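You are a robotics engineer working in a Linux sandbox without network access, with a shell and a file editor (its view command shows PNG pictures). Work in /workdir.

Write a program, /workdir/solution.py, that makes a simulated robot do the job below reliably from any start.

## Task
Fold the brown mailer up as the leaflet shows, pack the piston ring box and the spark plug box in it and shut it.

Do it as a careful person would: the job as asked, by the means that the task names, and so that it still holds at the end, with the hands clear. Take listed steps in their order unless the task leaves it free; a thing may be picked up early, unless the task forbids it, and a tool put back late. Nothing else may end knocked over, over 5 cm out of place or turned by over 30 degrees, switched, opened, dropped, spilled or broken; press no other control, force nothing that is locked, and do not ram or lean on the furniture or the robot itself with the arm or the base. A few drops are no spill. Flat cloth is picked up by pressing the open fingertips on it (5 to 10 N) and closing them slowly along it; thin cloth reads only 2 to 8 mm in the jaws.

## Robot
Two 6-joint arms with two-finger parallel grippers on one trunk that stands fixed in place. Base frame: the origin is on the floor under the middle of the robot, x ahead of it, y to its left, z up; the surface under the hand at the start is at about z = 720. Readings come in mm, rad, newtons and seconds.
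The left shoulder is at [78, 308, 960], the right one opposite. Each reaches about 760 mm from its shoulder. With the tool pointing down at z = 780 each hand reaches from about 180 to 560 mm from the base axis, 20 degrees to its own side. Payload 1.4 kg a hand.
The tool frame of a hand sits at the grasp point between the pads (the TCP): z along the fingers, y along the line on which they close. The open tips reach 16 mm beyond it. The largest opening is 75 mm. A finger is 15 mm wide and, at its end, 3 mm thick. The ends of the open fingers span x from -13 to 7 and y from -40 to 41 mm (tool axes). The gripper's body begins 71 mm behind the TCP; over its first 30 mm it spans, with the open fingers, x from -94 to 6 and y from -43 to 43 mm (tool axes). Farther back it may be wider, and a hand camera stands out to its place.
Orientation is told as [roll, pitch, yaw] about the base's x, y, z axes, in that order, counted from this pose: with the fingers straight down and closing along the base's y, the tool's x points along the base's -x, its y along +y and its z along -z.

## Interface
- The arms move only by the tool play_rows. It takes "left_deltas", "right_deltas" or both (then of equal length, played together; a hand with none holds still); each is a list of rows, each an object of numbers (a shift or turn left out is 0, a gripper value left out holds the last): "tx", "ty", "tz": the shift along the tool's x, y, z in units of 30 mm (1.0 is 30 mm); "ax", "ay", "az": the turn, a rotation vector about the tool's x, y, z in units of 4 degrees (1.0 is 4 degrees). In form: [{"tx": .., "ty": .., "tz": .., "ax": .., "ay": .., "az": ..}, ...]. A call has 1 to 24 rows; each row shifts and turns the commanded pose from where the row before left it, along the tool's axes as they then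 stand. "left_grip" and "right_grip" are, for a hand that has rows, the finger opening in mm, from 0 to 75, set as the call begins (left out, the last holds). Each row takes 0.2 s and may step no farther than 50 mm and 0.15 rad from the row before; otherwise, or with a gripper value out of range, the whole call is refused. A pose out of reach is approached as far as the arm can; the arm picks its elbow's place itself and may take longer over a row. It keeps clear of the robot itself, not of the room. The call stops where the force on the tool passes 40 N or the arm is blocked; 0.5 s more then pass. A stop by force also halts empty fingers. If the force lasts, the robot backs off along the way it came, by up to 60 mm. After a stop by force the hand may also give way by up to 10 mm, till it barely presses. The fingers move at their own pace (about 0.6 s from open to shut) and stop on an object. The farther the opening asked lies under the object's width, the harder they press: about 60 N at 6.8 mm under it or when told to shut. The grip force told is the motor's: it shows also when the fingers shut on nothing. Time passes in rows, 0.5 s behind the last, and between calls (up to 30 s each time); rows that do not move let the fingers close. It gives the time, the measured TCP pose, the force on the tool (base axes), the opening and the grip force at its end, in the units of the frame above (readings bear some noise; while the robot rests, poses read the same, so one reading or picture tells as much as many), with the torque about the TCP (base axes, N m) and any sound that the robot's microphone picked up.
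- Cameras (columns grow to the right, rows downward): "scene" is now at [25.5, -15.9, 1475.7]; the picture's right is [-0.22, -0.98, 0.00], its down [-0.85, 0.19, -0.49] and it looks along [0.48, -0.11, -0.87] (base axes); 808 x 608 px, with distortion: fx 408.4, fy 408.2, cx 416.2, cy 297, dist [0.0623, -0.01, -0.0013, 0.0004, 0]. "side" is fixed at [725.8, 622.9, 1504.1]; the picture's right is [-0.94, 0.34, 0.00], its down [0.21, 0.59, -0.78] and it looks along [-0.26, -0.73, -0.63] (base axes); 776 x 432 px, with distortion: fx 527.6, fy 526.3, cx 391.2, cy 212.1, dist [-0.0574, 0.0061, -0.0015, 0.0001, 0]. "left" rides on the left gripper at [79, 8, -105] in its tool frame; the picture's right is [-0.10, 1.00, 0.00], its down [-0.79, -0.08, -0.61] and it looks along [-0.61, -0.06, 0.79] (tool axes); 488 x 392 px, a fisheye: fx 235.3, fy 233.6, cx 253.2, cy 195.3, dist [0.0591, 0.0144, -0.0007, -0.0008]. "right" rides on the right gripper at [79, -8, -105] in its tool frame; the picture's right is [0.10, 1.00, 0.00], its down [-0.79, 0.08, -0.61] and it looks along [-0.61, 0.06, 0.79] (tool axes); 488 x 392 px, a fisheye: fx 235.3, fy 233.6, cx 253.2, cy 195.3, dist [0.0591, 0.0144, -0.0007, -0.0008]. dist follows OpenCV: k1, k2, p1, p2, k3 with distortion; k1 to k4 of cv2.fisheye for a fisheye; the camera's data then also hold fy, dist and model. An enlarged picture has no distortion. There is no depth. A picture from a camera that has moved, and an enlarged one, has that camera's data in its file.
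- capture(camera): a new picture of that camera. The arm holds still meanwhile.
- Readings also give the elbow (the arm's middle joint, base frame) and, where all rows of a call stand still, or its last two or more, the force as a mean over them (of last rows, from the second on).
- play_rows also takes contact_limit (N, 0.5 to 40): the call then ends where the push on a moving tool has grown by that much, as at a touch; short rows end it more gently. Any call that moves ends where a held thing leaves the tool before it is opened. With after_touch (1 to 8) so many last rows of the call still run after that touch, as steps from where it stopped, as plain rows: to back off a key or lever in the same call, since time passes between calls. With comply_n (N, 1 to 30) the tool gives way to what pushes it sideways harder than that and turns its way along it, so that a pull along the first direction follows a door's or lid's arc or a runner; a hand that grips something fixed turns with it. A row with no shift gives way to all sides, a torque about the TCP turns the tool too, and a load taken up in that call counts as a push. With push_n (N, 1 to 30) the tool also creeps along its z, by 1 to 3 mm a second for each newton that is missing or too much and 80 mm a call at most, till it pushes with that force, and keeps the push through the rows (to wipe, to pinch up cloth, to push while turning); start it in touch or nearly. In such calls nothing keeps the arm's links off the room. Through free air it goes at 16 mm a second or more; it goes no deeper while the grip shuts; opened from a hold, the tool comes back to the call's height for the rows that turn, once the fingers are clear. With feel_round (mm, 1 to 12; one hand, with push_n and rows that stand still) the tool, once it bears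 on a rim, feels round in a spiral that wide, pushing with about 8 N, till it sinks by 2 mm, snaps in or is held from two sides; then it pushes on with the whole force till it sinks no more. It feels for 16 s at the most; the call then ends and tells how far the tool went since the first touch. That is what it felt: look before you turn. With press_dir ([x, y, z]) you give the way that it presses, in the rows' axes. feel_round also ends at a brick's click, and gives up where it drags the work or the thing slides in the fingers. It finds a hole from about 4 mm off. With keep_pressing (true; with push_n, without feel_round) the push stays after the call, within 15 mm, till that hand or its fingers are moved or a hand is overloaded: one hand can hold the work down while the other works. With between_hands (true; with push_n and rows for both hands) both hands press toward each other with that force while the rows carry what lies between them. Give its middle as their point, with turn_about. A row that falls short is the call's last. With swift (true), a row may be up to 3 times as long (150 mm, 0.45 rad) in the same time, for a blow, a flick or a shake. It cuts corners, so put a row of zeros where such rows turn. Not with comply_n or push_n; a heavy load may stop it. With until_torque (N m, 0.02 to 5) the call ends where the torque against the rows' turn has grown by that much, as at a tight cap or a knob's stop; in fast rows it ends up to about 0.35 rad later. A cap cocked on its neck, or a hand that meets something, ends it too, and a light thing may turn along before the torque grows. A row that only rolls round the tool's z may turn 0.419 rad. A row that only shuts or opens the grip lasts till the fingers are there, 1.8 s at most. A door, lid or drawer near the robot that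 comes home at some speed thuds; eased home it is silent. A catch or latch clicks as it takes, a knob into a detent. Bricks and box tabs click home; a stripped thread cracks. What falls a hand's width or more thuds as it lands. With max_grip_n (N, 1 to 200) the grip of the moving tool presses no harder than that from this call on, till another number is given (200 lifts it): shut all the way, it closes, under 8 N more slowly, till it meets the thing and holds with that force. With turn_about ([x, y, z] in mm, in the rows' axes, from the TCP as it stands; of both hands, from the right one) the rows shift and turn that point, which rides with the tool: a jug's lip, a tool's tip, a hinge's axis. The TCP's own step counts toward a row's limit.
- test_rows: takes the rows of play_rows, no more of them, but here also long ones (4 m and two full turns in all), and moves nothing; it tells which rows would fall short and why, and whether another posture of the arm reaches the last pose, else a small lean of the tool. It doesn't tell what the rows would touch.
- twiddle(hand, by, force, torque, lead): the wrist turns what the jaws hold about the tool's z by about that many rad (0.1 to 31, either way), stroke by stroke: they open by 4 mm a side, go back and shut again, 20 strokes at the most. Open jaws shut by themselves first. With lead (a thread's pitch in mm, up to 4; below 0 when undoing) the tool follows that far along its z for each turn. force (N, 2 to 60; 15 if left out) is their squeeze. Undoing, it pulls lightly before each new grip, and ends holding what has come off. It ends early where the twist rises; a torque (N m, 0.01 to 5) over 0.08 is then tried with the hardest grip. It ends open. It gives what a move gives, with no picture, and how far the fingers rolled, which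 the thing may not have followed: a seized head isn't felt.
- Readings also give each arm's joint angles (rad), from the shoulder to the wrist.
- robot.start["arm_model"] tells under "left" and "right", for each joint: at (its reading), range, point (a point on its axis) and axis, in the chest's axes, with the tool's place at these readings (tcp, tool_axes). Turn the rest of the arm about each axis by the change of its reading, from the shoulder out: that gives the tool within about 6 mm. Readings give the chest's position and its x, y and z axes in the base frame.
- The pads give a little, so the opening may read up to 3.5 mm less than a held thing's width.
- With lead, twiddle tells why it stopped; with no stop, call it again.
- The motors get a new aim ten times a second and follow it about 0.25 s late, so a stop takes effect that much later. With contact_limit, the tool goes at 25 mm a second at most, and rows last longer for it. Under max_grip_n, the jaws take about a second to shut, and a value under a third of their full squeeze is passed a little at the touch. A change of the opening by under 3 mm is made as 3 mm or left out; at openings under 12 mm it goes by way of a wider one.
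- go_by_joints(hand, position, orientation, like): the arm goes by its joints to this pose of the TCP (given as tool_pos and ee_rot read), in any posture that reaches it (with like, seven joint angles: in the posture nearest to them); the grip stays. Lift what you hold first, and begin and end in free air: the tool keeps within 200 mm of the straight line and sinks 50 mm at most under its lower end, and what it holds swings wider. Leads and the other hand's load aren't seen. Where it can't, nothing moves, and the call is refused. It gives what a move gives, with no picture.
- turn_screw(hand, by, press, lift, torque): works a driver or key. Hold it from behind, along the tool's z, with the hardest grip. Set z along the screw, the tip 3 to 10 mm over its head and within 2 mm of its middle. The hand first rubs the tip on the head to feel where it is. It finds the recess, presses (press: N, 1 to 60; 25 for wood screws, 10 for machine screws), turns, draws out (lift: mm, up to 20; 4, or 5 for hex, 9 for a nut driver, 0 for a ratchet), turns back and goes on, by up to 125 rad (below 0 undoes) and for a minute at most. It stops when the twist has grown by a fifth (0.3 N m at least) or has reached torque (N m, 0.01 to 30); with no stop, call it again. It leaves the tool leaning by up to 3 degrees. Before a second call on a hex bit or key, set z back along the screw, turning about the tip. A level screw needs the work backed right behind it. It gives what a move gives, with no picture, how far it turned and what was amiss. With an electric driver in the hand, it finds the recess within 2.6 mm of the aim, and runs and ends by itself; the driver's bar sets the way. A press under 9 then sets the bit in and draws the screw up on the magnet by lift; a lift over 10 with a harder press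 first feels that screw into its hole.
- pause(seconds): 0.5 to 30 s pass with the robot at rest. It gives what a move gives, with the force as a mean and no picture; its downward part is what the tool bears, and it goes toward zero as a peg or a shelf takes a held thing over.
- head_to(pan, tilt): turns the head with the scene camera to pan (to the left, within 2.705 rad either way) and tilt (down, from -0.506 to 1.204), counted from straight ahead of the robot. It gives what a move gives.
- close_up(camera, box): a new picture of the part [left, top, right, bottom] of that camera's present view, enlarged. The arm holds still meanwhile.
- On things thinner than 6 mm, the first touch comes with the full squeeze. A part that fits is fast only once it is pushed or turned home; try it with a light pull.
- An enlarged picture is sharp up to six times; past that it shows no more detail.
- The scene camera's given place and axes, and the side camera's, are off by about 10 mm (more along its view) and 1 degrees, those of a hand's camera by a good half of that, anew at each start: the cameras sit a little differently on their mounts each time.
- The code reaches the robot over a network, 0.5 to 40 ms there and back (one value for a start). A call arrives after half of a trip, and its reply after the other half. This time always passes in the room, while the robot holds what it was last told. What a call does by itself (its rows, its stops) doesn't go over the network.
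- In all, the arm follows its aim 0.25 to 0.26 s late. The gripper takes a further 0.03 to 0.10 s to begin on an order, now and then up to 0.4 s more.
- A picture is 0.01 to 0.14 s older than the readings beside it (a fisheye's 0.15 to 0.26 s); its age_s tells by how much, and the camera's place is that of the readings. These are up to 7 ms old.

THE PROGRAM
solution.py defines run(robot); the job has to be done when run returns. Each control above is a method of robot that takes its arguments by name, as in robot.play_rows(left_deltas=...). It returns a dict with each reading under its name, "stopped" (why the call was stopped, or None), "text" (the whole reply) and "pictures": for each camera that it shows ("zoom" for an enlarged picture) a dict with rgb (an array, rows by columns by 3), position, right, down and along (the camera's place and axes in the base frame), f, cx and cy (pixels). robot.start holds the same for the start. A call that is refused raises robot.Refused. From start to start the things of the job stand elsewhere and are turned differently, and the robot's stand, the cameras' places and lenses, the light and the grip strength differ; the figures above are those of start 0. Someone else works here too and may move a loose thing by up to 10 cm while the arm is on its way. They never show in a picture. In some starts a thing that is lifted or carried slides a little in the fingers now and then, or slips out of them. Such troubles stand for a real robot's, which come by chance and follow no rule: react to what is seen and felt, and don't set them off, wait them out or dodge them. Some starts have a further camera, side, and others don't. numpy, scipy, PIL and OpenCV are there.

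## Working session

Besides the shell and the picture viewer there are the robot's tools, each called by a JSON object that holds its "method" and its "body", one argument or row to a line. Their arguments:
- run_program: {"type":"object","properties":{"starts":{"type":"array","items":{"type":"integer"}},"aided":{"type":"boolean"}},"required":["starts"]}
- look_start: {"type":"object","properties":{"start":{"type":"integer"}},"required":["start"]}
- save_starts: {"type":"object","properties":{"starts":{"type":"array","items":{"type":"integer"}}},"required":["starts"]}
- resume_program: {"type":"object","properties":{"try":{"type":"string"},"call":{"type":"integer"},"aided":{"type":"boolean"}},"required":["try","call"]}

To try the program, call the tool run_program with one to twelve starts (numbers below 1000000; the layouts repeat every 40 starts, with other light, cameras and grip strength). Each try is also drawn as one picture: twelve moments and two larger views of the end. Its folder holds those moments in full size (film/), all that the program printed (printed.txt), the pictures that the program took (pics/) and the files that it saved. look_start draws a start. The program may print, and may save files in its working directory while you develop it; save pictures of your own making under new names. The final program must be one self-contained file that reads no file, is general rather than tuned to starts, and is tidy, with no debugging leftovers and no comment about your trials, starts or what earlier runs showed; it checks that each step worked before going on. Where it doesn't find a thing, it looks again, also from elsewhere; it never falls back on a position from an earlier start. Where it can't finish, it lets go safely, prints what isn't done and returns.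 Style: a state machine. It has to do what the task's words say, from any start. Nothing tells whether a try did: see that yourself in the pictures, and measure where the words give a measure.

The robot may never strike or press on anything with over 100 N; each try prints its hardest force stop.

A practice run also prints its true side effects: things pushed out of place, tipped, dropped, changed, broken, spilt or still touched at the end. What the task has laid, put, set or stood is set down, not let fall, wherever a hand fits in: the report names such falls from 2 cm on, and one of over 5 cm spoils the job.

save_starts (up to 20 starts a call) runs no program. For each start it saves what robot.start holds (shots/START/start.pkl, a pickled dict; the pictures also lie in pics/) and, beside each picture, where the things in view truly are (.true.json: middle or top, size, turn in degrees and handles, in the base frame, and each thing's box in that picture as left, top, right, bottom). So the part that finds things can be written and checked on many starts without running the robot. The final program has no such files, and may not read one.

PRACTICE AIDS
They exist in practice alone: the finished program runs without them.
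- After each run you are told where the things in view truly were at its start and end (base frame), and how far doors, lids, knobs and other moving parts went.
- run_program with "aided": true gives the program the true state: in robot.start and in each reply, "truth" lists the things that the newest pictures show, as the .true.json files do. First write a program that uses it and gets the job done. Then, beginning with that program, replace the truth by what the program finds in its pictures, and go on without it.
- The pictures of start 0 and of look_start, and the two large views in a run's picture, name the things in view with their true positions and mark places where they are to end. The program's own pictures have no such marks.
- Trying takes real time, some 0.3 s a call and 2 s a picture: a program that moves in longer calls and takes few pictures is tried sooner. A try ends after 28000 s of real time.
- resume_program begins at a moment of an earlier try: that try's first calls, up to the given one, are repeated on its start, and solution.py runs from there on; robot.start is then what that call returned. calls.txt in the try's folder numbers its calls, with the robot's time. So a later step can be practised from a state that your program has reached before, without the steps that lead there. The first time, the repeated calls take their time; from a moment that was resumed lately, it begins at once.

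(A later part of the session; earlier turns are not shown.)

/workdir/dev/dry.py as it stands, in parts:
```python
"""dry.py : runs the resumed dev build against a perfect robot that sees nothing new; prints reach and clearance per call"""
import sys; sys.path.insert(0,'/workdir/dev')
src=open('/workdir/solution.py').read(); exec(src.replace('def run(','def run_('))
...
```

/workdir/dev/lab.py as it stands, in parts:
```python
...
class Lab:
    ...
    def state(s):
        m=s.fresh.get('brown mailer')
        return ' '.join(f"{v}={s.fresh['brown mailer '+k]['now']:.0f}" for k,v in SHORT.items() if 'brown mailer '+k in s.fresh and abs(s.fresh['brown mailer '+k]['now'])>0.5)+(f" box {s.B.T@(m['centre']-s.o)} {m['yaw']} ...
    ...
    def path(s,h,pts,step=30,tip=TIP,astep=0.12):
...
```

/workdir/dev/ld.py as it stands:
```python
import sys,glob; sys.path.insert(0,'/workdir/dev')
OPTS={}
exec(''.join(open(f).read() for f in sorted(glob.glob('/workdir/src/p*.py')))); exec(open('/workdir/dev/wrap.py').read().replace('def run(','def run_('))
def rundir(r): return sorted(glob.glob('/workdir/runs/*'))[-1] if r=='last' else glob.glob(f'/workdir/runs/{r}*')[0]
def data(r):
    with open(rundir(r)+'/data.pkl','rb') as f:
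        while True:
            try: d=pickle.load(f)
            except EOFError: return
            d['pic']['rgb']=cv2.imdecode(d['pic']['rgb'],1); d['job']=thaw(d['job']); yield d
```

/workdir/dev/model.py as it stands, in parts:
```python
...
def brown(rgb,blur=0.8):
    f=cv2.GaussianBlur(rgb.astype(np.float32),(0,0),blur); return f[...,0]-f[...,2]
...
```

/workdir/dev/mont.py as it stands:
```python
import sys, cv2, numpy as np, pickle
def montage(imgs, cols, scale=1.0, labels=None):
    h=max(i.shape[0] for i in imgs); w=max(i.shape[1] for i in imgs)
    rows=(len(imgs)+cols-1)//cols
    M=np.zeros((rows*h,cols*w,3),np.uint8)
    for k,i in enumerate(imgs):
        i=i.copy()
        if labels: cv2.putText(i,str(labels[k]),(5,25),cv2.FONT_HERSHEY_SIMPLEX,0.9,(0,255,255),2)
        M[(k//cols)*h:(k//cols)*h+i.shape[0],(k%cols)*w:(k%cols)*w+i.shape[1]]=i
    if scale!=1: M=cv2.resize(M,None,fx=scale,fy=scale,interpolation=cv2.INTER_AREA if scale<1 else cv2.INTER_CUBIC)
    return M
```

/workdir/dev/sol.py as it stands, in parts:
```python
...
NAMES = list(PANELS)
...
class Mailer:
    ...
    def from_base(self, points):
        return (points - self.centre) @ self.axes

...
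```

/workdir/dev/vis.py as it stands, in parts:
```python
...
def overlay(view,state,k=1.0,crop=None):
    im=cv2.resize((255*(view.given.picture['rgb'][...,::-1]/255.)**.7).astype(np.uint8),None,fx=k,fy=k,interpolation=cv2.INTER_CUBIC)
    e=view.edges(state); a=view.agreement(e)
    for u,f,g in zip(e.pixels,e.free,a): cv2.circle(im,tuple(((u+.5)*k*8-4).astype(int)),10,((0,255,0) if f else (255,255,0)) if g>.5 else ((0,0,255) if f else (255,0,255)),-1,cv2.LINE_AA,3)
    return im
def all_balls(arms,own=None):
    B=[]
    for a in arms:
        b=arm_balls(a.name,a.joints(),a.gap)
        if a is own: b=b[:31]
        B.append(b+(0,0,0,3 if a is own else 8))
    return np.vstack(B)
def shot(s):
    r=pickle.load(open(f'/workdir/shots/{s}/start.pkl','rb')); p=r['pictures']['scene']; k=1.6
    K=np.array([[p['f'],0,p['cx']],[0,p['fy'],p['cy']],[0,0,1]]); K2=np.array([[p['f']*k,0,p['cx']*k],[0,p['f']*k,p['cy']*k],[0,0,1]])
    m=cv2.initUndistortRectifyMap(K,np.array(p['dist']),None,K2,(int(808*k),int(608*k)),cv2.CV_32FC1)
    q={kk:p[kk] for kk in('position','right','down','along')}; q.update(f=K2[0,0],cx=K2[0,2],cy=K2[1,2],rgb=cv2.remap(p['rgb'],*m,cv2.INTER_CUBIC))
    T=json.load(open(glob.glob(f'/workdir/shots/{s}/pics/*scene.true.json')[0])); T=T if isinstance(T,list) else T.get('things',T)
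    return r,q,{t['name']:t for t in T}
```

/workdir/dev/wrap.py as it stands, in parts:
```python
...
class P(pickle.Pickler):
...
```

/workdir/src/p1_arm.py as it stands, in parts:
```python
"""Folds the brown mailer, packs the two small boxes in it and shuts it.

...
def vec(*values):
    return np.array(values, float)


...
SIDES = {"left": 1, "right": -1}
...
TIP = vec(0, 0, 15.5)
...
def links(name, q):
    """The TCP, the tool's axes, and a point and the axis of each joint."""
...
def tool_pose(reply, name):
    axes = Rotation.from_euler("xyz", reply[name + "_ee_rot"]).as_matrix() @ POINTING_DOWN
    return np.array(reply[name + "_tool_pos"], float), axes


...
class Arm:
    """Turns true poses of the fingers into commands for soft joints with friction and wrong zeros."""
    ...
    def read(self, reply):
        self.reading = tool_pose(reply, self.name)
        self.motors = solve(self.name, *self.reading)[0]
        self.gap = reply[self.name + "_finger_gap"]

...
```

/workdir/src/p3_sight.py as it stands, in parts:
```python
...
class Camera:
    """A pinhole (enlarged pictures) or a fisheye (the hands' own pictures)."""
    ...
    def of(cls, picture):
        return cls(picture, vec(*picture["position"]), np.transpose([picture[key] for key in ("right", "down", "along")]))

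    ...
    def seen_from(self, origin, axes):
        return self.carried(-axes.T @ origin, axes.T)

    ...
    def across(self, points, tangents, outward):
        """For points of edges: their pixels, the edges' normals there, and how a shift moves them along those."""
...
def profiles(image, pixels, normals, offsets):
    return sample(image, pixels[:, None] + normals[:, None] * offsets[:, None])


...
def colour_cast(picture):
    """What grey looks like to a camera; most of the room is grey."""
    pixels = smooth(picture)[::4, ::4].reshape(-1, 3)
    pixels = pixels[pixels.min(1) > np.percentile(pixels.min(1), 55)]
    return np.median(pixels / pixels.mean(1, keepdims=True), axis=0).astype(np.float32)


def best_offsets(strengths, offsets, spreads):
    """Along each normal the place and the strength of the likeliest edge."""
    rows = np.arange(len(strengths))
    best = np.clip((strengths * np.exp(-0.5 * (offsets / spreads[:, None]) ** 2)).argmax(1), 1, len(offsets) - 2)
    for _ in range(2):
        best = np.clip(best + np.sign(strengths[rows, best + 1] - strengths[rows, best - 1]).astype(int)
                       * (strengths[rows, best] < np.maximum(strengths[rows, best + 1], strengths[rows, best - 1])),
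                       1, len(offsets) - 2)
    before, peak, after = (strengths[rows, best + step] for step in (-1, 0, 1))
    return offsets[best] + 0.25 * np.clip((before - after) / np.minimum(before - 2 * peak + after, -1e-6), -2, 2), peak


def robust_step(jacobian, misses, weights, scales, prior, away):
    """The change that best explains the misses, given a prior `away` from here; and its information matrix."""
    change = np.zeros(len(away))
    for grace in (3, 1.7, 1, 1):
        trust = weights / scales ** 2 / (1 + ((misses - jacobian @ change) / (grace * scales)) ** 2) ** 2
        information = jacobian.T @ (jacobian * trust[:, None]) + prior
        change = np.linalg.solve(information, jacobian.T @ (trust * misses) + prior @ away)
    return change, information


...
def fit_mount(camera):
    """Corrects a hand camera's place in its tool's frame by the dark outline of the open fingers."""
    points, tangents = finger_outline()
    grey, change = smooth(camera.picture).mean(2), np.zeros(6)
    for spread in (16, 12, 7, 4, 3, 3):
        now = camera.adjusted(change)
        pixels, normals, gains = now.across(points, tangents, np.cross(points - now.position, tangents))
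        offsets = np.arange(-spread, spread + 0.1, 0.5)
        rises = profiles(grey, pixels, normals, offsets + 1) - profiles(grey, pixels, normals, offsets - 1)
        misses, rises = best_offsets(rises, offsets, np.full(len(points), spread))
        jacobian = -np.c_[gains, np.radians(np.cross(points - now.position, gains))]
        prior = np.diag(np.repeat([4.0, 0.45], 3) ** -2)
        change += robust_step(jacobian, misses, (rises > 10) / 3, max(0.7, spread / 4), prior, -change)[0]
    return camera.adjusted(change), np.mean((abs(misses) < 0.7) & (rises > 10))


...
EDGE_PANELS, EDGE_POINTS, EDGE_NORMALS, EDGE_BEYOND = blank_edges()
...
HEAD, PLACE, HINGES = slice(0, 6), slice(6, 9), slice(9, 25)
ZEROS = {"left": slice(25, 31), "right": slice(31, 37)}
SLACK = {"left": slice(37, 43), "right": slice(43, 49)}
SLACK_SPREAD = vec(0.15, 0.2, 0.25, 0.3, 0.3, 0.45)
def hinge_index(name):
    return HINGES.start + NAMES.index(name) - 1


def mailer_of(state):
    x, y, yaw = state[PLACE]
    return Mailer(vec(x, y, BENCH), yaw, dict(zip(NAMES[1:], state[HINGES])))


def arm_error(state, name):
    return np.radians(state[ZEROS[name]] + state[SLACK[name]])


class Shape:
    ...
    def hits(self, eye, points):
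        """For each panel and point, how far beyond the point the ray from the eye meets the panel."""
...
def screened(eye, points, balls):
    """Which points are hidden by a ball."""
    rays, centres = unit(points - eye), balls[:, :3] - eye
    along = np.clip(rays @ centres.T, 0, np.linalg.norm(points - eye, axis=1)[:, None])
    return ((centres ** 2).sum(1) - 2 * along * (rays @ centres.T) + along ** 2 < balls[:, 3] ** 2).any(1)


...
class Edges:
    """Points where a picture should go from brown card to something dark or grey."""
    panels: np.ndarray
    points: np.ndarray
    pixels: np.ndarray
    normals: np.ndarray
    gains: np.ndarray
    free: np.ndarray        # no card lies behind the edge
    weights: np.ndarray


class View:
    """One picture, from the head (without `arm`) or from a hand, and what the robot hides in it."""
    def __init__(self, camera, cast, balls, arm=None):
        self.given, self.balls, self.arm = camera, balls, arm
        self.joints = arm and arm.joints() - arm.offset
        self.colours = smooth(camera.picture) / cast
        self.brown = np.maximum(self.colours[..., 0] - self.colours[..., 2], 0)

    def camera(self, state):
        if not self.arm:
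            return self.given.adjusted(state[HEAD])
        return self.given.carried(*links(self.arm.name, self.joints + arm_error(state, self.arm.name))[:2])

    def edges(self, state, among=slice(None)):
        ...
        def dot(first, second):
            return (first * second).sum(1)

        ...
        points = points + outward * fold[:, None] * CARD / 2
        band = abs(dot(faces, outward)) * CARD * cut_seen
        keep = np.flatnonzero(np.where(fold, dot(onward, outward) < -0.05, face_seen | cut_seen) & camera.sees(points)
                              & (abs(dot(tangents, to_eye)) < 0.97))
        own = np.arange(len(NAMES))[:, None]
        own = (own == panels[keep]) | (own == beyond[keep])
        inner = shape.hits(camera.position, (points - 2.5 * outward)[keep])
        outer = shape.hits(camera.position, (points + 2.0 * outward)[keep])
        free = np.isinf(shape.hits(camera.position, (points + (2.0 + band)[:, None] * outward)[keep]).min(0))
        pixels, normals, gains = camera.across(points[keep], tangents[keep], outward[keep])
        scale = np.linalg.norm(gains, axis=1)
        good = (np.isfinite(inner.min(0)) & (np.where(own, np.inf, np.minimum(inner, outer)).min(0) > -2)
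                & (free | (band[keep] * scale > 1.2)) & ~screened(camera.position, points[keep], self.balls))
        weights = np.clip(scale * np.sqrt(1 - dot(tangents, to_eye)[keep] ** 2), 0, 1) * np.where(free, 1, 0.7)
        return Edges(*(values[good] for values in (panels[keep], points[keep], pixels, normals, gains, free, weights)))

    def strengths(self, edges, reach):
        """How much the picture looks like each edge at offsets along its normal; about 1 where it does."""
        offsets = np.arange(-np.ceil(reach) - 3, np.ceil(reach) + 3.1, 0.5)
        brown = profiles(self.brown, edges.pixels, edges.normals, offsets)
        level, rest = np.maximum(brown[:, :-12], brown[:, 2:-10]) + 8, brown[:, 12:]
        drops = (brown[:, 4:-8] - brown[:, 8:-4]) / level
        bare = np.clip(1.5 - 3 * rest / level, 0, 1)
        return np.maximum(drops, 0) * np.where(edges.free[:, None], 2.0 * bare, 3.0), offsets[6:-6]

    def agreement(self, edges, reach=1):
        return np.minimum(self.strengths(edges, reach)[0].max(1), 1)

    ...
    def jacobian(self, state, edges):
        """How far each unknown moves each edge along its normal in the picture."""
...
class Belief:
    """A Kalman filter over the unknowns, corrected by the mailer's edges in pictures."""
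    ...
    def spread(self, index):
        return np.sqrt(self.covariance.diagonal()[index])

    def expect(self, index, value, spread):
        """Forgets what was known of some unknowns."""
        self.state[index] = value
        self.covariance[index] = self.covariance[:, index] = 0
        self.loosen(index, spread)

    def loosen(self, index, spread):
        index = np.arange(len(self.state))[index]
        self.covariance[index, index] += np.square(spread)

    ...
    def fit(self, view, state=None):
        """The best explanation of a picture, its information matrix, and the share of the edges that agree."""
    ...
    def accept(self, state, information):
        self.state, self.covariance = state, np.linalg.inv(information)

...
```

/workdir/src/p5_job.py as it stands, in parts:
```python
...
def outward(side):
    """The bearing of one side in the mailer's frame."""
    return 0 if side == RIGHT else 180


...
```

View /workdir/view/a.png

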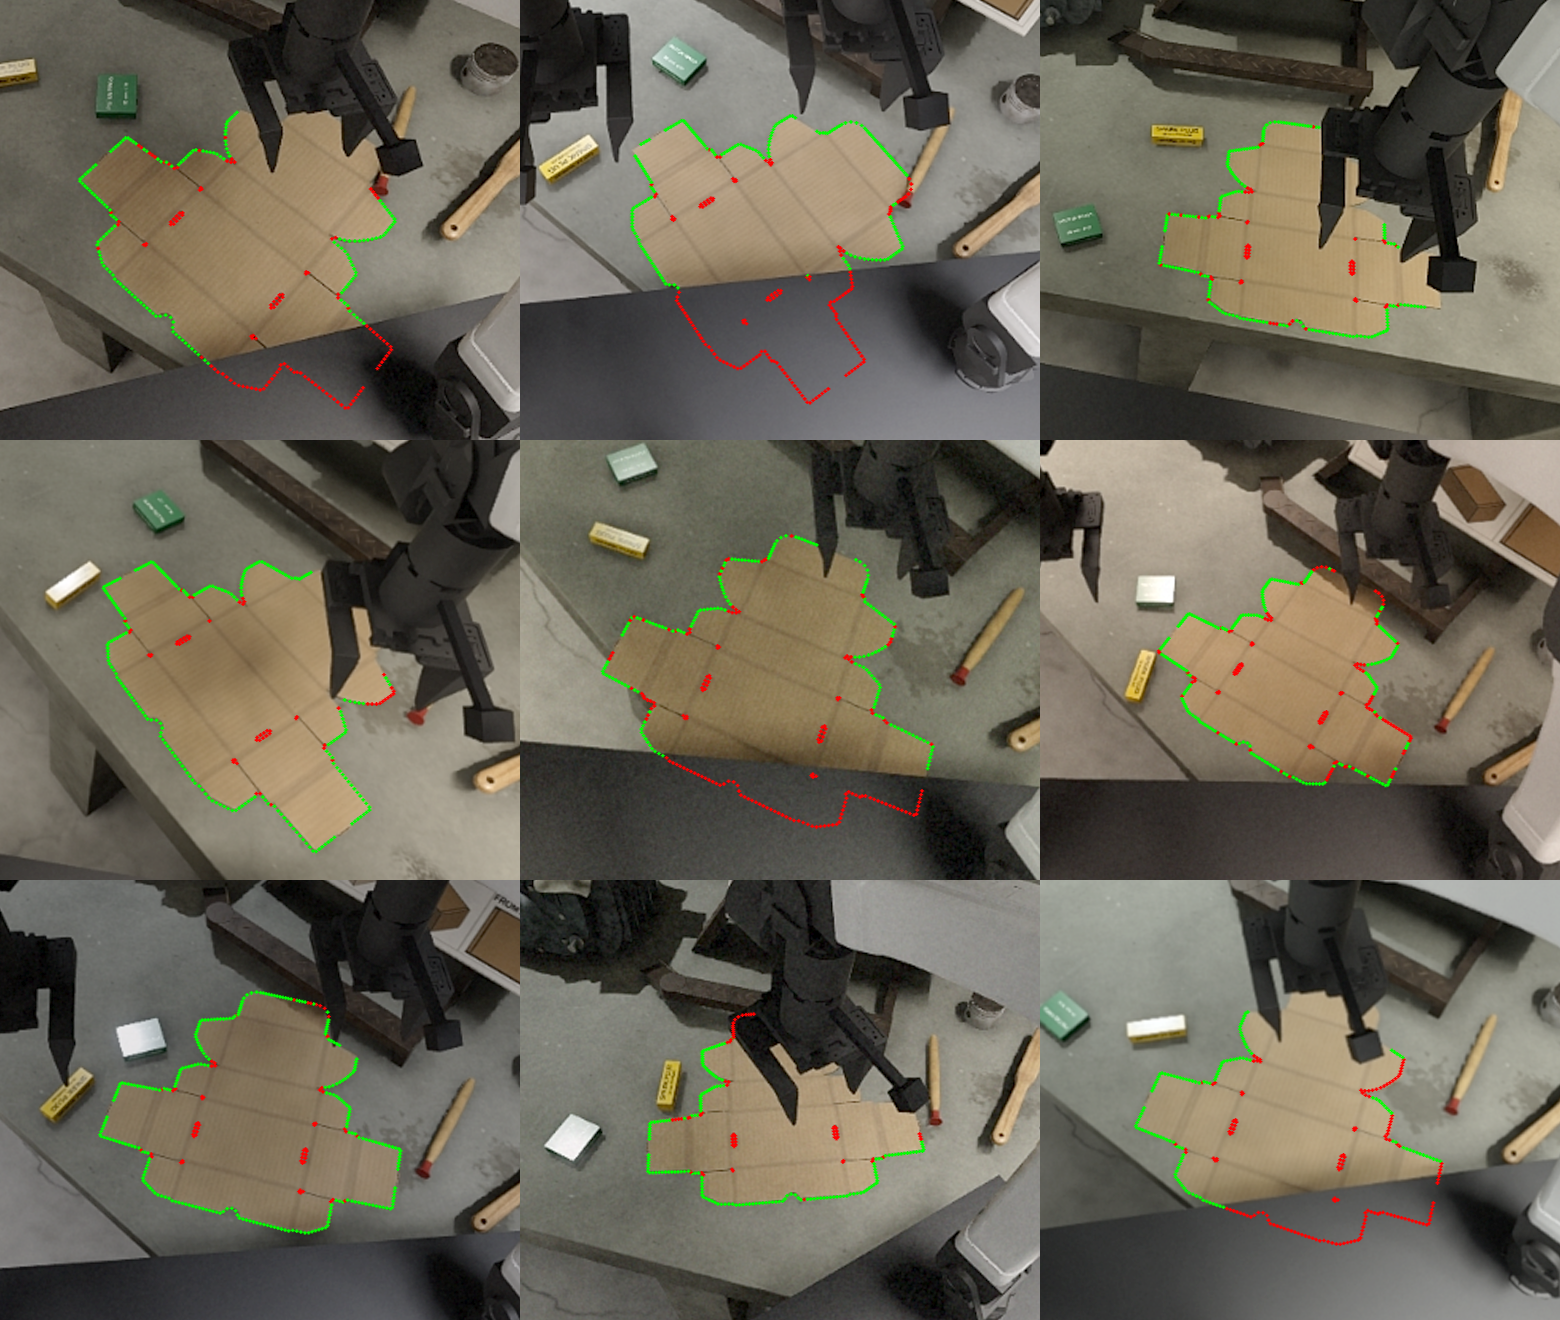

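```bash
cd /workdir; cat > /tmp/t.py <<'E'
import sys; sys.path.insert(0,'/workdir/dev')
from vis import *
np.set_printoptions(precision=2)
def bias(v,b,st):
    e=v.edges(st); J=v.jacobian(st,e); sp=np.full(len(J),2.)
    m,k=best_offsets(*v.strengths(e,4),sp); w=e.weights*np.clip(2*k-.5,0,1)*(abs(m)<3)/6
    J2=np.c_[J,np.linalg.norm(e.gains,axis=1)]; P=np.zeros((50,50)); P[:49,:49]=np.linalg.inv(b.covariance); P[49,49]=1e-2
    ch,inf=robust_step(J2,m,w,sp/2,P,np.r_[b.state-st,0]); return ch,np.sqrt(np.linalg.inv(inf)[49,49]),np.median(J2[:,49])
H=[]
for s in range(0,30):
    r,q,T=shot(s); arms=[Arm(h,r) for h in SIDES]; b=Belief(); m=T['brown mailer']
    v=View(Camera.of(q),colour_cast(q),all_balls(arms)); b.expect(PLACE,vec(*m['centre'][:2],m['yaw']),(15,15,2)); st,inf,share=b.fit(v)
    ch,sd,sc=bias(v,b,st); H.append((st[2],st[2]+ch[2],ch[49],sd,sc))
print(np.mean(H,0),np.std(H,0))
print({k:(t.get('size'),t.get('centre')) for k,t in T.items() if 'mailer' in k and ('left' in k or 'tuck' in k or k=='brown mailer')})
for run in ('042','047'):
  for d in data(run):
    j=d['job']; p=d['pic']
    if j.mailer is None or max(map(abs,j.mailer.angles.values()))>2 or 'brown mailer' not in d['truth']: continue
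    m=d['truth']['brown mailer']; b=Belief(); b.expect(PLACE,vec(*m['centre'][:2],m['yaw']),(10,10,1)); arms=list(j.arms.values()); cam=d['kw']['camera']
    if cam=='scene':
        if 'dist' in p: continue
        v=View(Camera.of(p),colour_cast(p),all_balls(arms))
    elif cam in SIDES:
        a=[a for a in arms if a.name==cam][0]; r=pickle.load(open('/workdir/shots/5/start.pkl','rb')); c0=Camera.of(r['pictures'][cam]).seen_from(*tool_pose(r,cam)); mt=fit_mount(c0)[0]
        v=View(replace(mt,picture=p),colour_cast(r['pictures'][cam]),all_balls(arms,a),a); b.state[ZEROS[cam]]=np.degrees(a.offset)
    st,inf,share=b.fit(v); ch,sd,sc=bias(v,b,st); print(run,d['n'],cam,round(share,2),st[HEAD],(st+ch[:49])[HEAD],'bias',ch[49].round(2),sd.round(2),'px/mm',sc.round(2))
E
OMP_NUM_THREADS=1 python3 /tmp/t.py
```

```text
[-7.92 -2.64  1.68  0.78  0.72] [4.39 2.72 0.58 0.14 0.08]
{'brown mailer': ([171.0, 101.0, 3.0], [363.0, -53.0, 721.0]), 'brown mailer left front ear': (None, [333.0, 74.0, 721.0]), 'brown mailer left wall top': (None, [423.0, 82.0, 721.0]), 'brown mailer left inner wall': (None, [436.0, 111.0, 721.0]), 'brown mailer left outer wall': (None, [410.0, 52.0, 721.0]), 'brown mailer left back ear': (None, [477.0, 10.0, 721.0])}
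042 6 left 0.69 [0. 0. 0. 0. 0. 0.] [0. 0. 0. 0. 0. 0.] bias 1.47 1.17 px/mm 0.75
042 23 left 0.66 [0. 0. 0. 0. 0. 0.] [0. 0. 0. 0. 0. 0.] bias 1.69 0.89 px/mm 0.84
042 38 left 0.74 [0. 0. 0. 0. 0. 0.] [0. 0. 0. 0. 0. 0.] bias 0.73 0.54 px/mm 0.86
042 40 right 0.84 [0. 0. 0. 0. 0. 0.] [0. 0. 0. 0. 0. 0.] bias 0.4 0.42 px/mm 0.85
042 51 scene 0.85 [ -0.24  -1.57 -12.21   0.65   0.4   -0.38] [-1.93 -1.52 -8.5   0.65  0.2  -0.38] bias 1.01 0.28 px/mm 1.16
042 53 left 0.75 [0. 0. 0. 0. 0. 0.] [0. 0. 0. 0. 0. 0.] bias 0.76 0.54 px/mm 0.88
042 55 right 0.8 [0. 0. 0. 0. 0. 0.] [0. 0. 0. 0. 0. 0.] bias 0.81 0.66 px/mm 0.76
042 67 scene 0.85 [  0.1   -1.18 -11.31   0.58   0.49  -0.38] [-1.72 -1.02 -7.8   0.55  0.25 -0.38] bias 1.0 0.28 px/mm 1.16
042 69 left 0.76 [0. 0. 0. 0. 0. 0.] [0. 0. 0. 0. 0. 0.] bias 0.8 0.52 px/mm 0.88
042 71 right 0.79 [0. 0. 0. 0. 0. 0.] [0. 0. 0. 0. 0. 0.] bias 0.72 0.68 px/mm 0.76
042 82 scene 0.85 [  0.12  -1.86 -11.03   0.69   0.49  -0.26] [-1.66 -1.33 -7.44  0.57  0.26 -0.25] bias 1.0 0.29 px/mm 1.15
042 84 left 0.74 [0. 0. 0. 0. 0. 0.] [0. 0. 0. 0. 0. 0.] bias 0.7 0.58 px/mm 0.86
042 86 right 0.78 [0. 0. 0. 0. 0. 0.] [0. 0. 0. 0. 0. 0.] bias 0.69 0.68 px/mm 0.76
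042 97 scene 0.84 [  0.03  -1.39 -11.16   0.6    0.49  -0.27] [-1.75 -1.27 -7.65  0.56  0.26 -0.26] bias 0.98 0.29 px/mm 1.15
042 100 right 0.84 [0. 0. 0. 0. 0. 0.] [0. 0. 0. 0. 0. 0.] bias 0.25 0.31 px/mm 0.86
042 104 left 0.86 [0. 0. 0. 0. 0. 0.] [0. 0. 0. 0. 0. 0.] bias 0.59 0.41 px/mm 0.89
042 112 scene 0.79 [-0.23 -0.49 -8.71  0.35  0.5  -0.22] [-1.45 -0.84 -6.06  0.44  0.36 -0.24] bias 0.89 0.53 px/mm 1.18
047 38 left 0.71 [0. 0. 0. 0. 0. 0.] [0. 0. 0. 0. 0. 0.] bias 0.67 0.58 px/mm 0.76
047 40 right 0.85 [0. 0. 0. 0. 0. 0.] [0. 0. 0. 0. 0. 0.] bias 0.43 0.53 px/mm 1.03
047 55 scene 0.85 [  0.07  -2.08 -12.12   0.67   0.44  -0.11] [-1.73 -2.2  -8.27  0.7   0.22 -0.12] bias 1.03 0.27 px/mm 1.14
047 57 left 0.81 [0. 0. 0. 0. 0. 0.] [0. 0. 0. 0. 0. 0.] bias 0.67 0.76 px/mm 0.64
047 59 right 0.69 [0. 0. 0. 0. 0. 0.] [0. 0. 0. 0. 0. 0.] bias 0.44 0.54 px/mm 1.33
047 74 scene 0.84 [  0.35  -1.62 -11.16   0.71   0.52  -0.38] [-1.64 -1.62 -7.99  0.7   0.25 -0.38] bias 1.0 0.29 px/mm 1.12
047 77 right 0.87 [0. 0. 0. 0. 0. 0.] [0. 0. 0. 0. 0. 0.] bias 0.32 0.26 px/mm 0.91
047 81 left 0.81 [0. 0. 0. 0. 0. 0.] [0. 0. 0. 0. 0. 0.] bias 0.5 0.42 px/mm 0.95
047 90 scene 0.83 [ -0.27  -0.43 -10.66   0.4    0.4   -0.32] [-1.23 -0.81 -7.58  0.49  0.33 -0.35] bias 0.75 0.47 px/mm 1.19
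```

```bash
cd /workdir; python3 - <<'E'
s=open('/workdir/src/p3_sight.py').read()
a=s.index('def best_offsets'); b=s.index('def robust_step')
s=s[:a]+'''def best_offsets(strengths, slopes, offsets, spreads):
    """Along each normal the likeliest edge: where its slope is steepest, and its strength."""
    rows, last = np.arange(len(strengths)), len(offsets) - 2
    best = np.clip((strengths * np.exp(-0.5 * (offsets / spreads[:, None]) ** 2)).argmax(1), 1, last)
    found = strengths[rows, best]
    for _ in range(4):
        best = np.clip(best + np.argmax([slopes[rows, best + step] for step in (-1, 0, 1)], axis=0) - 1, 1, last)
    before, peak, after = (slopes[rows, best + step] for step in (-1, 0, 1))
    misses = offsets[best] + 0.25 * np.clip((before - after) / np.minimum(before - 2 * peak + after, -1e-6), -2, 2)
    return misses, np.maximum(found, strengths[rows, best])


'''+s[b:]
s=s.replace("best_offsets(rises, offsets,","best_offsets(rises, rises, offsets,")
s=s.replace('''        drops = (brown[:, 4:-8] - brown[:, 8:-4]) / level
        bare = np.clip(1.5 - 3 * rest / level, 0, 1)
        return np.maximum(drops, 0) * np.where(edges.free[:, None], 2.0 * bare, 3.0), offsets[6:-6]''','''        drops = np.maximum(brown[:, 4:-8] - brown[:, 8:-4], 0)
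        bare = np.clip(1.8 - 3 * rest / level, 0, 1)
        return drops / level * np.where(edges.free[:, None], 2.0 * bare, 3.0), drops, offsets[6:-6]''')
open('/workdir/src/p3_sight.py','w').write(s)
E
OMP_NUM_THREADS=1 python3 /tmp/t.py | awk 'NR==1||NR>14' | cut -c1-150; cat > /tmp/u.py <<'E'
import sys; sys.path.insert(0,'/workdir/dev')
from vis import *
D={d['n']:d for d in data('047')}
a=D[217]['pic']['rgb'][200:460,260:540]; b=D[74]['pic']['rgb'][230:470,130:390]
def br(x): x=x.astype(np.float32)/[1.12,1.02,.86]; return np.clip((x[...,0]-x[...,2])*4,0,255).astype(np.uint8)[...,None].repeat(3,2)
cv2.imwrite('/workdir/view/a.png',montage([a[...,::-1].copy(),br(a),b[...,::-1].copy(),br(b)],2,2.6))
E
python3 /tmp/u.py
```

```text
[-5.65 -2.38  0.91  0.77  0.72] [4.48 2.78 0.52 0.15 0.08]
042 86 right 0.78 [0. 0. 0. 0. 0. 0.] [0. 0. 0. 0. 0. 0.] bias 0.56 0.67 px/mm 0.76
042 97 scene 0.85 [ -0.23  -1.4  -10.45   0.6    0.46  -0.27] [-1.82 -1.26 -8.01  0.56  0.23 -0.26] bias 0.79 0.28 px/mm 1.15
042 100 right 0.85 [0. 0. 0. 0. 0. 0.] [0. 0. 0. 0. 0. 0.] bias 0.2 0.31 px/mm 0.86
042 104 left 0.86 [0. 0. 0. 0. 0. 0.] [0. 0. 0. 0. 0. 0.] bias 0.46 0.39 px/mm 0.9
042 112 scene 0.8 [-0.44 -0.79 -8.65  0.42  0.47 -0.23] [-1.42 -0.91 -6.29  0.45  0.36 -0.24] bias 0.68 0.5 px/mm 1.18
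047 38 left 0.72 [0. 0. 0. 0. 0. 0.] [0. 0. 0. 0. 0. 0.] bias 0.5 0.56 px/mm 0.76
047 40 right 0.87 [0. 0. 0. 0. 0. 0.] [0. 0. 0. 0. 0. 0.] bias 0.28 0.49 px/mm 1.03
047 55 scene 0.87 [ -0.1   -2.18 -10.84   0.69   0.44  -0.12] [-1.7  -2.06 -7.88  0.66  0.24 -0.12] bias 0.87 0.27 px/mm 1.14
047 57 left 0.81 [0. 0. 0. 0. 0. 0.] [0. 0. 0. 0. 0. 0.] bias 0.49 0.75 px/mm 0.64
047 59 right 0.72 [0. 0. 0. 0. 0. 0.] [0. 0. 0. 0. 0. 0.] bias 0.51 0.52 px/mm 1.33
047 74 scene 0.86 [  0.19  -1.7  -10.28   0.73   0.51  -0.39] [-1.59 -1.65 -8.31  0.71  0.25 -0.38] bias 0.78 0.28 px/mm 1.12
047 77 right 0.87 [0. 0. 0. 0. 0. 0.] [0. 0. 0. 0. 0. 0.] bias 0.2 0.26 px/mm 0.91
047 81 left 0.82 [0. 0. 0. 0. 0. 0.] [0. 0. 0. 0. 0. 0.] bias 0.36 0.4 px/mm 0.94
047 90 scene 0.84 [-0.38 -0.62 -9.86  0.44  0.41 -0.33] [-1.2  -0.67 -7.83  0.46  0.32 -0.35] bias 0.57 0.42 px/mm 1.19
```

View /workdir/view/a.png

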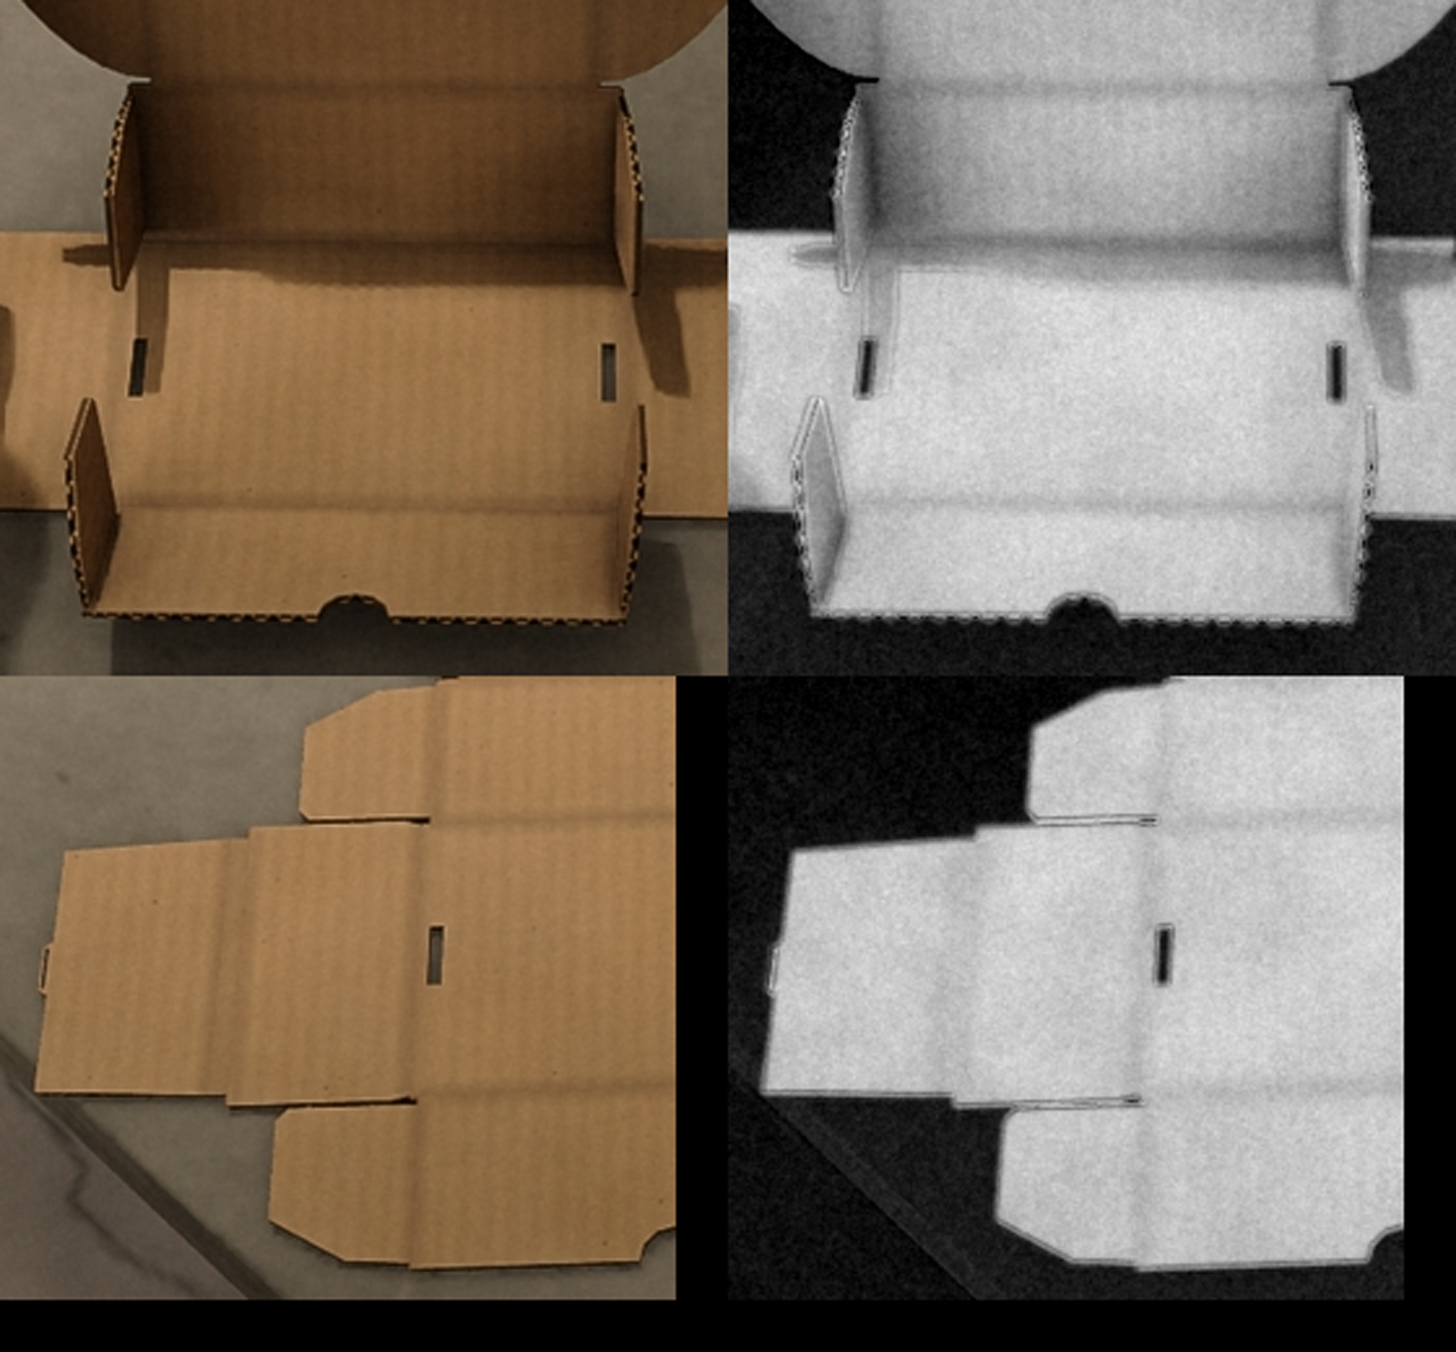

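```bash
cd /workdir; python3 - <<'E'
s=open('/workdir/src/p3_sight.py').read()
a=s.index("        free = np.isinf(shape.hits"); b=s.index("    def agreement")
s=s[:a]+'''        near, far = (np.isinf(shape.hits(camera.position, (points + (by + band)[:, None] * outward)[keep]).min(0)) for by in (1, 6))
        pixels, normals, gains = camera.across(points[keep], tangents[keep], outward[keep])
        scale = np.linalg.norm(gains, axis=1)
        free, dark = near & far, near | ((band[keep] * scale > 1.2) & (abs(EDGE_NORMALS[among][keep, 1]) > 0.6))
        good = (np.isfinite(inner.min(0)) & (np.where(own, np.inf, np.minimum(inner, outer)).min(0) > -2)
                & (dark | (face_seen | fold)[keep]) & ~screened(camera.position, points[keep], self.balls))
        weights = np.clip(scale * np.sqrt(1 - dot(tangents, to_eye)[keep] ** 2), 0, 1) * (0.3 + 0.4 * dark + 0.3 * free)
        pixels = pixels + 0.6 * normals * free[:, None]
        return Edges(*(values[good] for values in (panels[keep], points[keep], pixels, normals, gains, free, dark, weights)))

    def strengths(self, edges, reach):
        """How much the picture looks like each edge at offsets along its normal; about 1 where it does."""
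        offsets = np.arange(-np.ceil(reach) - 3, np.ceil(reach) + 3.1, 0.5)
        along = edges.normals[:, ::-1] * (1.5, -1.5)
        both = sum(profiles(self.tones, edges.pixels + by * along, edges.normals, offsets) for by in (-1, 0, 1)) / 3
        free = edges.free[:, None]
        tone = np.where(free, both[..., 0], both[..., 1])
        level, drops = np.maximum(tone[:, :-12], tone[:, 2:-10]) + 8, tone[:, 4:-8] - tone[:, 8:-4]
        drops = np.where(edges.dark[:, None], np.maximum(drops, 0), abs(drops))
        bare = np.clip(1.8 - 3 * tone[:, 12:] / level, 0, 1)
        on_card = np.clip(8 * both[:, :-12, 0] / (both[:, :-12, 1] + 10) - 0.7, 0, 1)
        return drops / level * np.where(free, 2.2 * bare, 3.5) * on_card, drops, offsets[6:-6]

'''+s[b:]
s=s.replace('''    free: np.ndarray        # no card lies behind the edge
''','''    free: np.ndarray        # no card lies behind the edge
    dark: np.ndarray        # beyond the edge comes a gap or the dark flutes of a cut
''').replace('"""Points where a picture should go from brown card to something dark or grey."""','"""Points where a picture should show an edge of the card."""')
s=s.replace("        self.brown = np.maximum(self.colours[..., 0] - self.colours[..., 2], 0)\n","        self.tones = np.dstack([np.maximum(self.colours[..., 0] - self.colours[..., 2], 0), self.colours[..., 0]])\n")
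open('/workdir/src/p3_sight.py','w').write(s)
s=open('/workdir/dev/vis.py').read()
s=s.replace("    B=[]\n","    B=[] if own else [np.array([(105,y,850,68) for y in range(-400,401,30)],float)]\n")
s=s.replace("for u,f,g in zip(e.pixels,e.free,a)","for u,f,g,dk in zip(e.pixels,e.free,a,e.dark)").replace("),10,((0,255,0)","),10 if dk else 6,((0,255,0)")
open('/workdir/dev/vis.py','w').write(s)
E
cat > dev/seq.py <<'E'
"""seq.py RUN START [show calls] : runs the filter over a run's pictures, changed hinges get a wrong expectation"""
import sys; sys.path.insert(0,'/workdir/dev')
from vis import *
run,s=sys.argv[1],int(sys.argv[2]); show=[int(x) for x in sys.argv[3].split(',')] if len(sys.argv)>3 else []; V=len(sys.argv)>4
rng=np.random.default_rng(int(os.environ.get('SEED',0))); r=pickle.load(open(f'/workdir/shots/{s}/start.pkl','rb'))
mount={h:fit_mount(Camera.of(r['pictures'][h]).seen_from(*tool_pose(r,h)))[0] for h in SIDES}; cast={h:colour_cast(r['pictures'][h]) for h in('left','right','scene')}
b=Belief(); last=None; I=[]; L=[]
for d in data(run):
    j=d['job']; p=d['pic']; cam=d['kw']['camera']; T=d['truth']
    if cam=='side' or 'brown mailer' not in T or ('dist' in p)!=(cam!='scene'): continue
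    m=T['brown mailer']; now=np.r_[m['centre'][:2],m['yaw'],[T['brown mailer '+k]['now'] if 'brown mailer '+k in T else (j.mailer.angles[k] if last is None else last[3+i]) for i,k in enumerate(NAMES[1:])]]
    if last is None:
        b.expect(PLACE,now[:3]+rng.normal(size=3)*(5,5,1),(10,10,3)); b.expect(HINGES,now[3:],3)
    else:
        ch=now-last
        if abs(ch[:3]).max()>6: b.expect(PLACE,b.state[PLACE]+ch[:3]+rng.normal(size=3)*(8,8,3),(12,12,5))
        for i,k in enumerate(NAMES[1:]):
            if abs(ch[3+i])>8: b.expect(hinge_index(k),now[3+i]+rng.normal()*10,13)
        b.loosen(PLACE,(1.5,1.5,.7)); b.loosen(HINGES,3.2 if cam=='scene' else 1)
    last=now; arms=list(j.arms.values())
    if cam=='scene': v=View(Camera.of(p),cast[cam],all_balls(arms)); a=None
    else:
        a=[a for a in arms if a.name==cam][0]; v=View(replace(mount[cam],picture=p),cast[cam],all_balls(arms,a),a); b.expect(SLACK[cam],0,SLACK_SPREAD); b.loosen(ZEROS[cam],.03)
    def tip(st): tcp,ax=links(cam,v.joints+arm_error(st,cam))[:2]; return mailer_of(st).from_base(tcp+ax@TIP)
    t=time.time(); old=b.state.copy(); st,inf,share=b.fit(v); b.accept(st,inf); t=time.time()-t
    err=' '.join(f"{OLD.SHORT[k]}={st[9+i]:.0f}({now[3+i]:.0f}~{b.spread(9+i):.0f})" for i,k in enumerate(NAMES[1:]) if abs(st[9+i]-now[3+i])>3.5 and 'brown mailer '+k in T)
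    print(d['n'],cam[0],f'{share:.2f} {t:.1f}s',st[PLACE]-now[:3],*(['corr',tip(st)-tip(old)] if a else []),err)
    if d['n'] in show:
        im=overlay(v,st,1.6)
        if not a: im=im[100:800,200:1100]
        I.append(im); L.append(d['n'])
print(b.state[HEAD],b.state[25:37])
if I: cv2.imwrite('/workdir/view/a.png',montage(I,2,.9,L))
E
OMP_NUM_THREADS=1 python3 dev/seq.py 047 5 160,176,190,217
```

```text
38 l 0.78 0.4s [ 1.5  0.8 -1.7] corr [ 0.1 13.9 22.4] 
40 r 0.88 0.1s [-1.6 -3.2 -1.8] corr [-8.9  8.8  9.5] 
55 s 0.96 0.8s [ 0.6  1.6 -0.1] 
57 l 0.86 0.1s [ 3.7 -4.  -1.8] corr [-7.6 -7.  -4.2] 
59 r 0.89 0.1s [ 1.3 -5.8 -1.6] corr [-0.9  1.4  3.2] 
74 s 0.97 0.8s [ 2.6 -5.1 -0.2] 
77 r 0.91 0.1s [ 2.5 -6.1 -0.8] corr [-3.9  3.1  1.8] 
81 l 0.89 0.1s [ 3.4 -6.5 -1. ] corr [-0.1 -1.7 -0. ] 
90 s 0.95 0.8s [ 3.5 -5.9 -0.5] lbe=13(17~3)
92 l 0.85 0.2s [ 4.2 -6.1 -0.8] corr [-0.6 -0.9 -0.1] 
100 s 0.93 1.2s [ 3.1 -6.  -0.7] 
105 s 0.95 1.2s [ 3.1 -6.5 -0.5] 
109 r 0.88 0.2s [ 3.2 -6.9 -0.2] corr [ 0.7 -3.8 -0.8] 
113 l 0.70 0.1s [ 3.5 -7.6 -0.6] corr [-2.7  0.3  2. ] 
117 s 0.44 1.1s [ 3.8 -6.6 -0.9] lid=-3(10~13) lbe=2(9~13)
120 s 0.92 1.6s [ 3.3 -6.7 -0.5] 
125 r 0.79 0.1s [ 3.8 -6.2 -1.2] corr [ 0.8 -0.2  0.7] 
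129 l 0.86 0.1s [ 3.2 -5.6 -1.4] corr [-1.3 -3.9 -2.9] 
137 s 0.92 0.9s [ 2.9 -6.2 -0.7] 
139 l 0.77 0.2s [ 3.9 -6.8 -0.8] corr [-0.2 -2.8 -0.7] 
147 s 0.88 1.0s [ 3.6 -7.  -0.8] 
152 s 0.91 0.5s [ 3.3 -6.5 -1.3] 
156 r 0.79 0.2s [ 4.8 -6.8 -1.4] corr [-0.9 -0.4  2.1] 
160 l 0.67 0.2s [ 6.4 -5.5 -1.5] corr [-1.9 -5.6 -3.7] 
163 s 0.89 0.4s [ 4.3 -6.2 -0.4] 
166 s 0.89 0.4s [ 4.3 -6.1 -0.5] 
171 r 0.71 0.2s [ 3.7 -6.2 -1.1] corr [ 0.5 -3.  -0.6] 
176 l 0.78 0.3s [ 4.5 -7.  -0.8] corr [ 0.  -3.9 -0.7] 
179 s 0.87 0.5s [ 3.5 -6.3 -1.2] lfe=145(141~2)
182 s 0.87 1.0s [ 3.4 -5.9 -1.3] 
184 l 0.80 0.2s [ 3.7 -6.4 -1.4] corr [-0.7 -0.1  0.5] 
187 s 0.86 0.7s [ 3.7 -5.8 -1.3] lbe=138(147~13)
190 s 0.87 0.5s [ 3.5 -6.  -1.4] 
194 l 0.72 0.1s [ 3.7 -5.7 -1.4] corr [ 0.3 -0.3 -0.2] 
200 r 0.79 0.2s [ 4.8 -6.3 -1.2] corr [ 0.4 -6.  -1.5] 
206 s 0.92 1.0s [ 3.5 -6.2 -1.5] rfe=144(139~2)
209 s 0.88 1.0s [ 3.5 -6.4 -0.5] 
211 r 0.80 0.1s [ 4.1 -6.8 -0.7] corr [-1.7 -0.8  1.7] 
214 s 0.92 0.4s [ 4.3 -6.8 -0.6] 
217 s 0.91 0.5s [ 3.3 -6.8 -0.5] 
[-0.1 -5.6 -9.7  0.7  0.3 -1.5] [ 0.5 -2.   0.  -4.  -1.1  3.4 -0.3 -0.1 -2.   0.3  2.3 -0.8]
```

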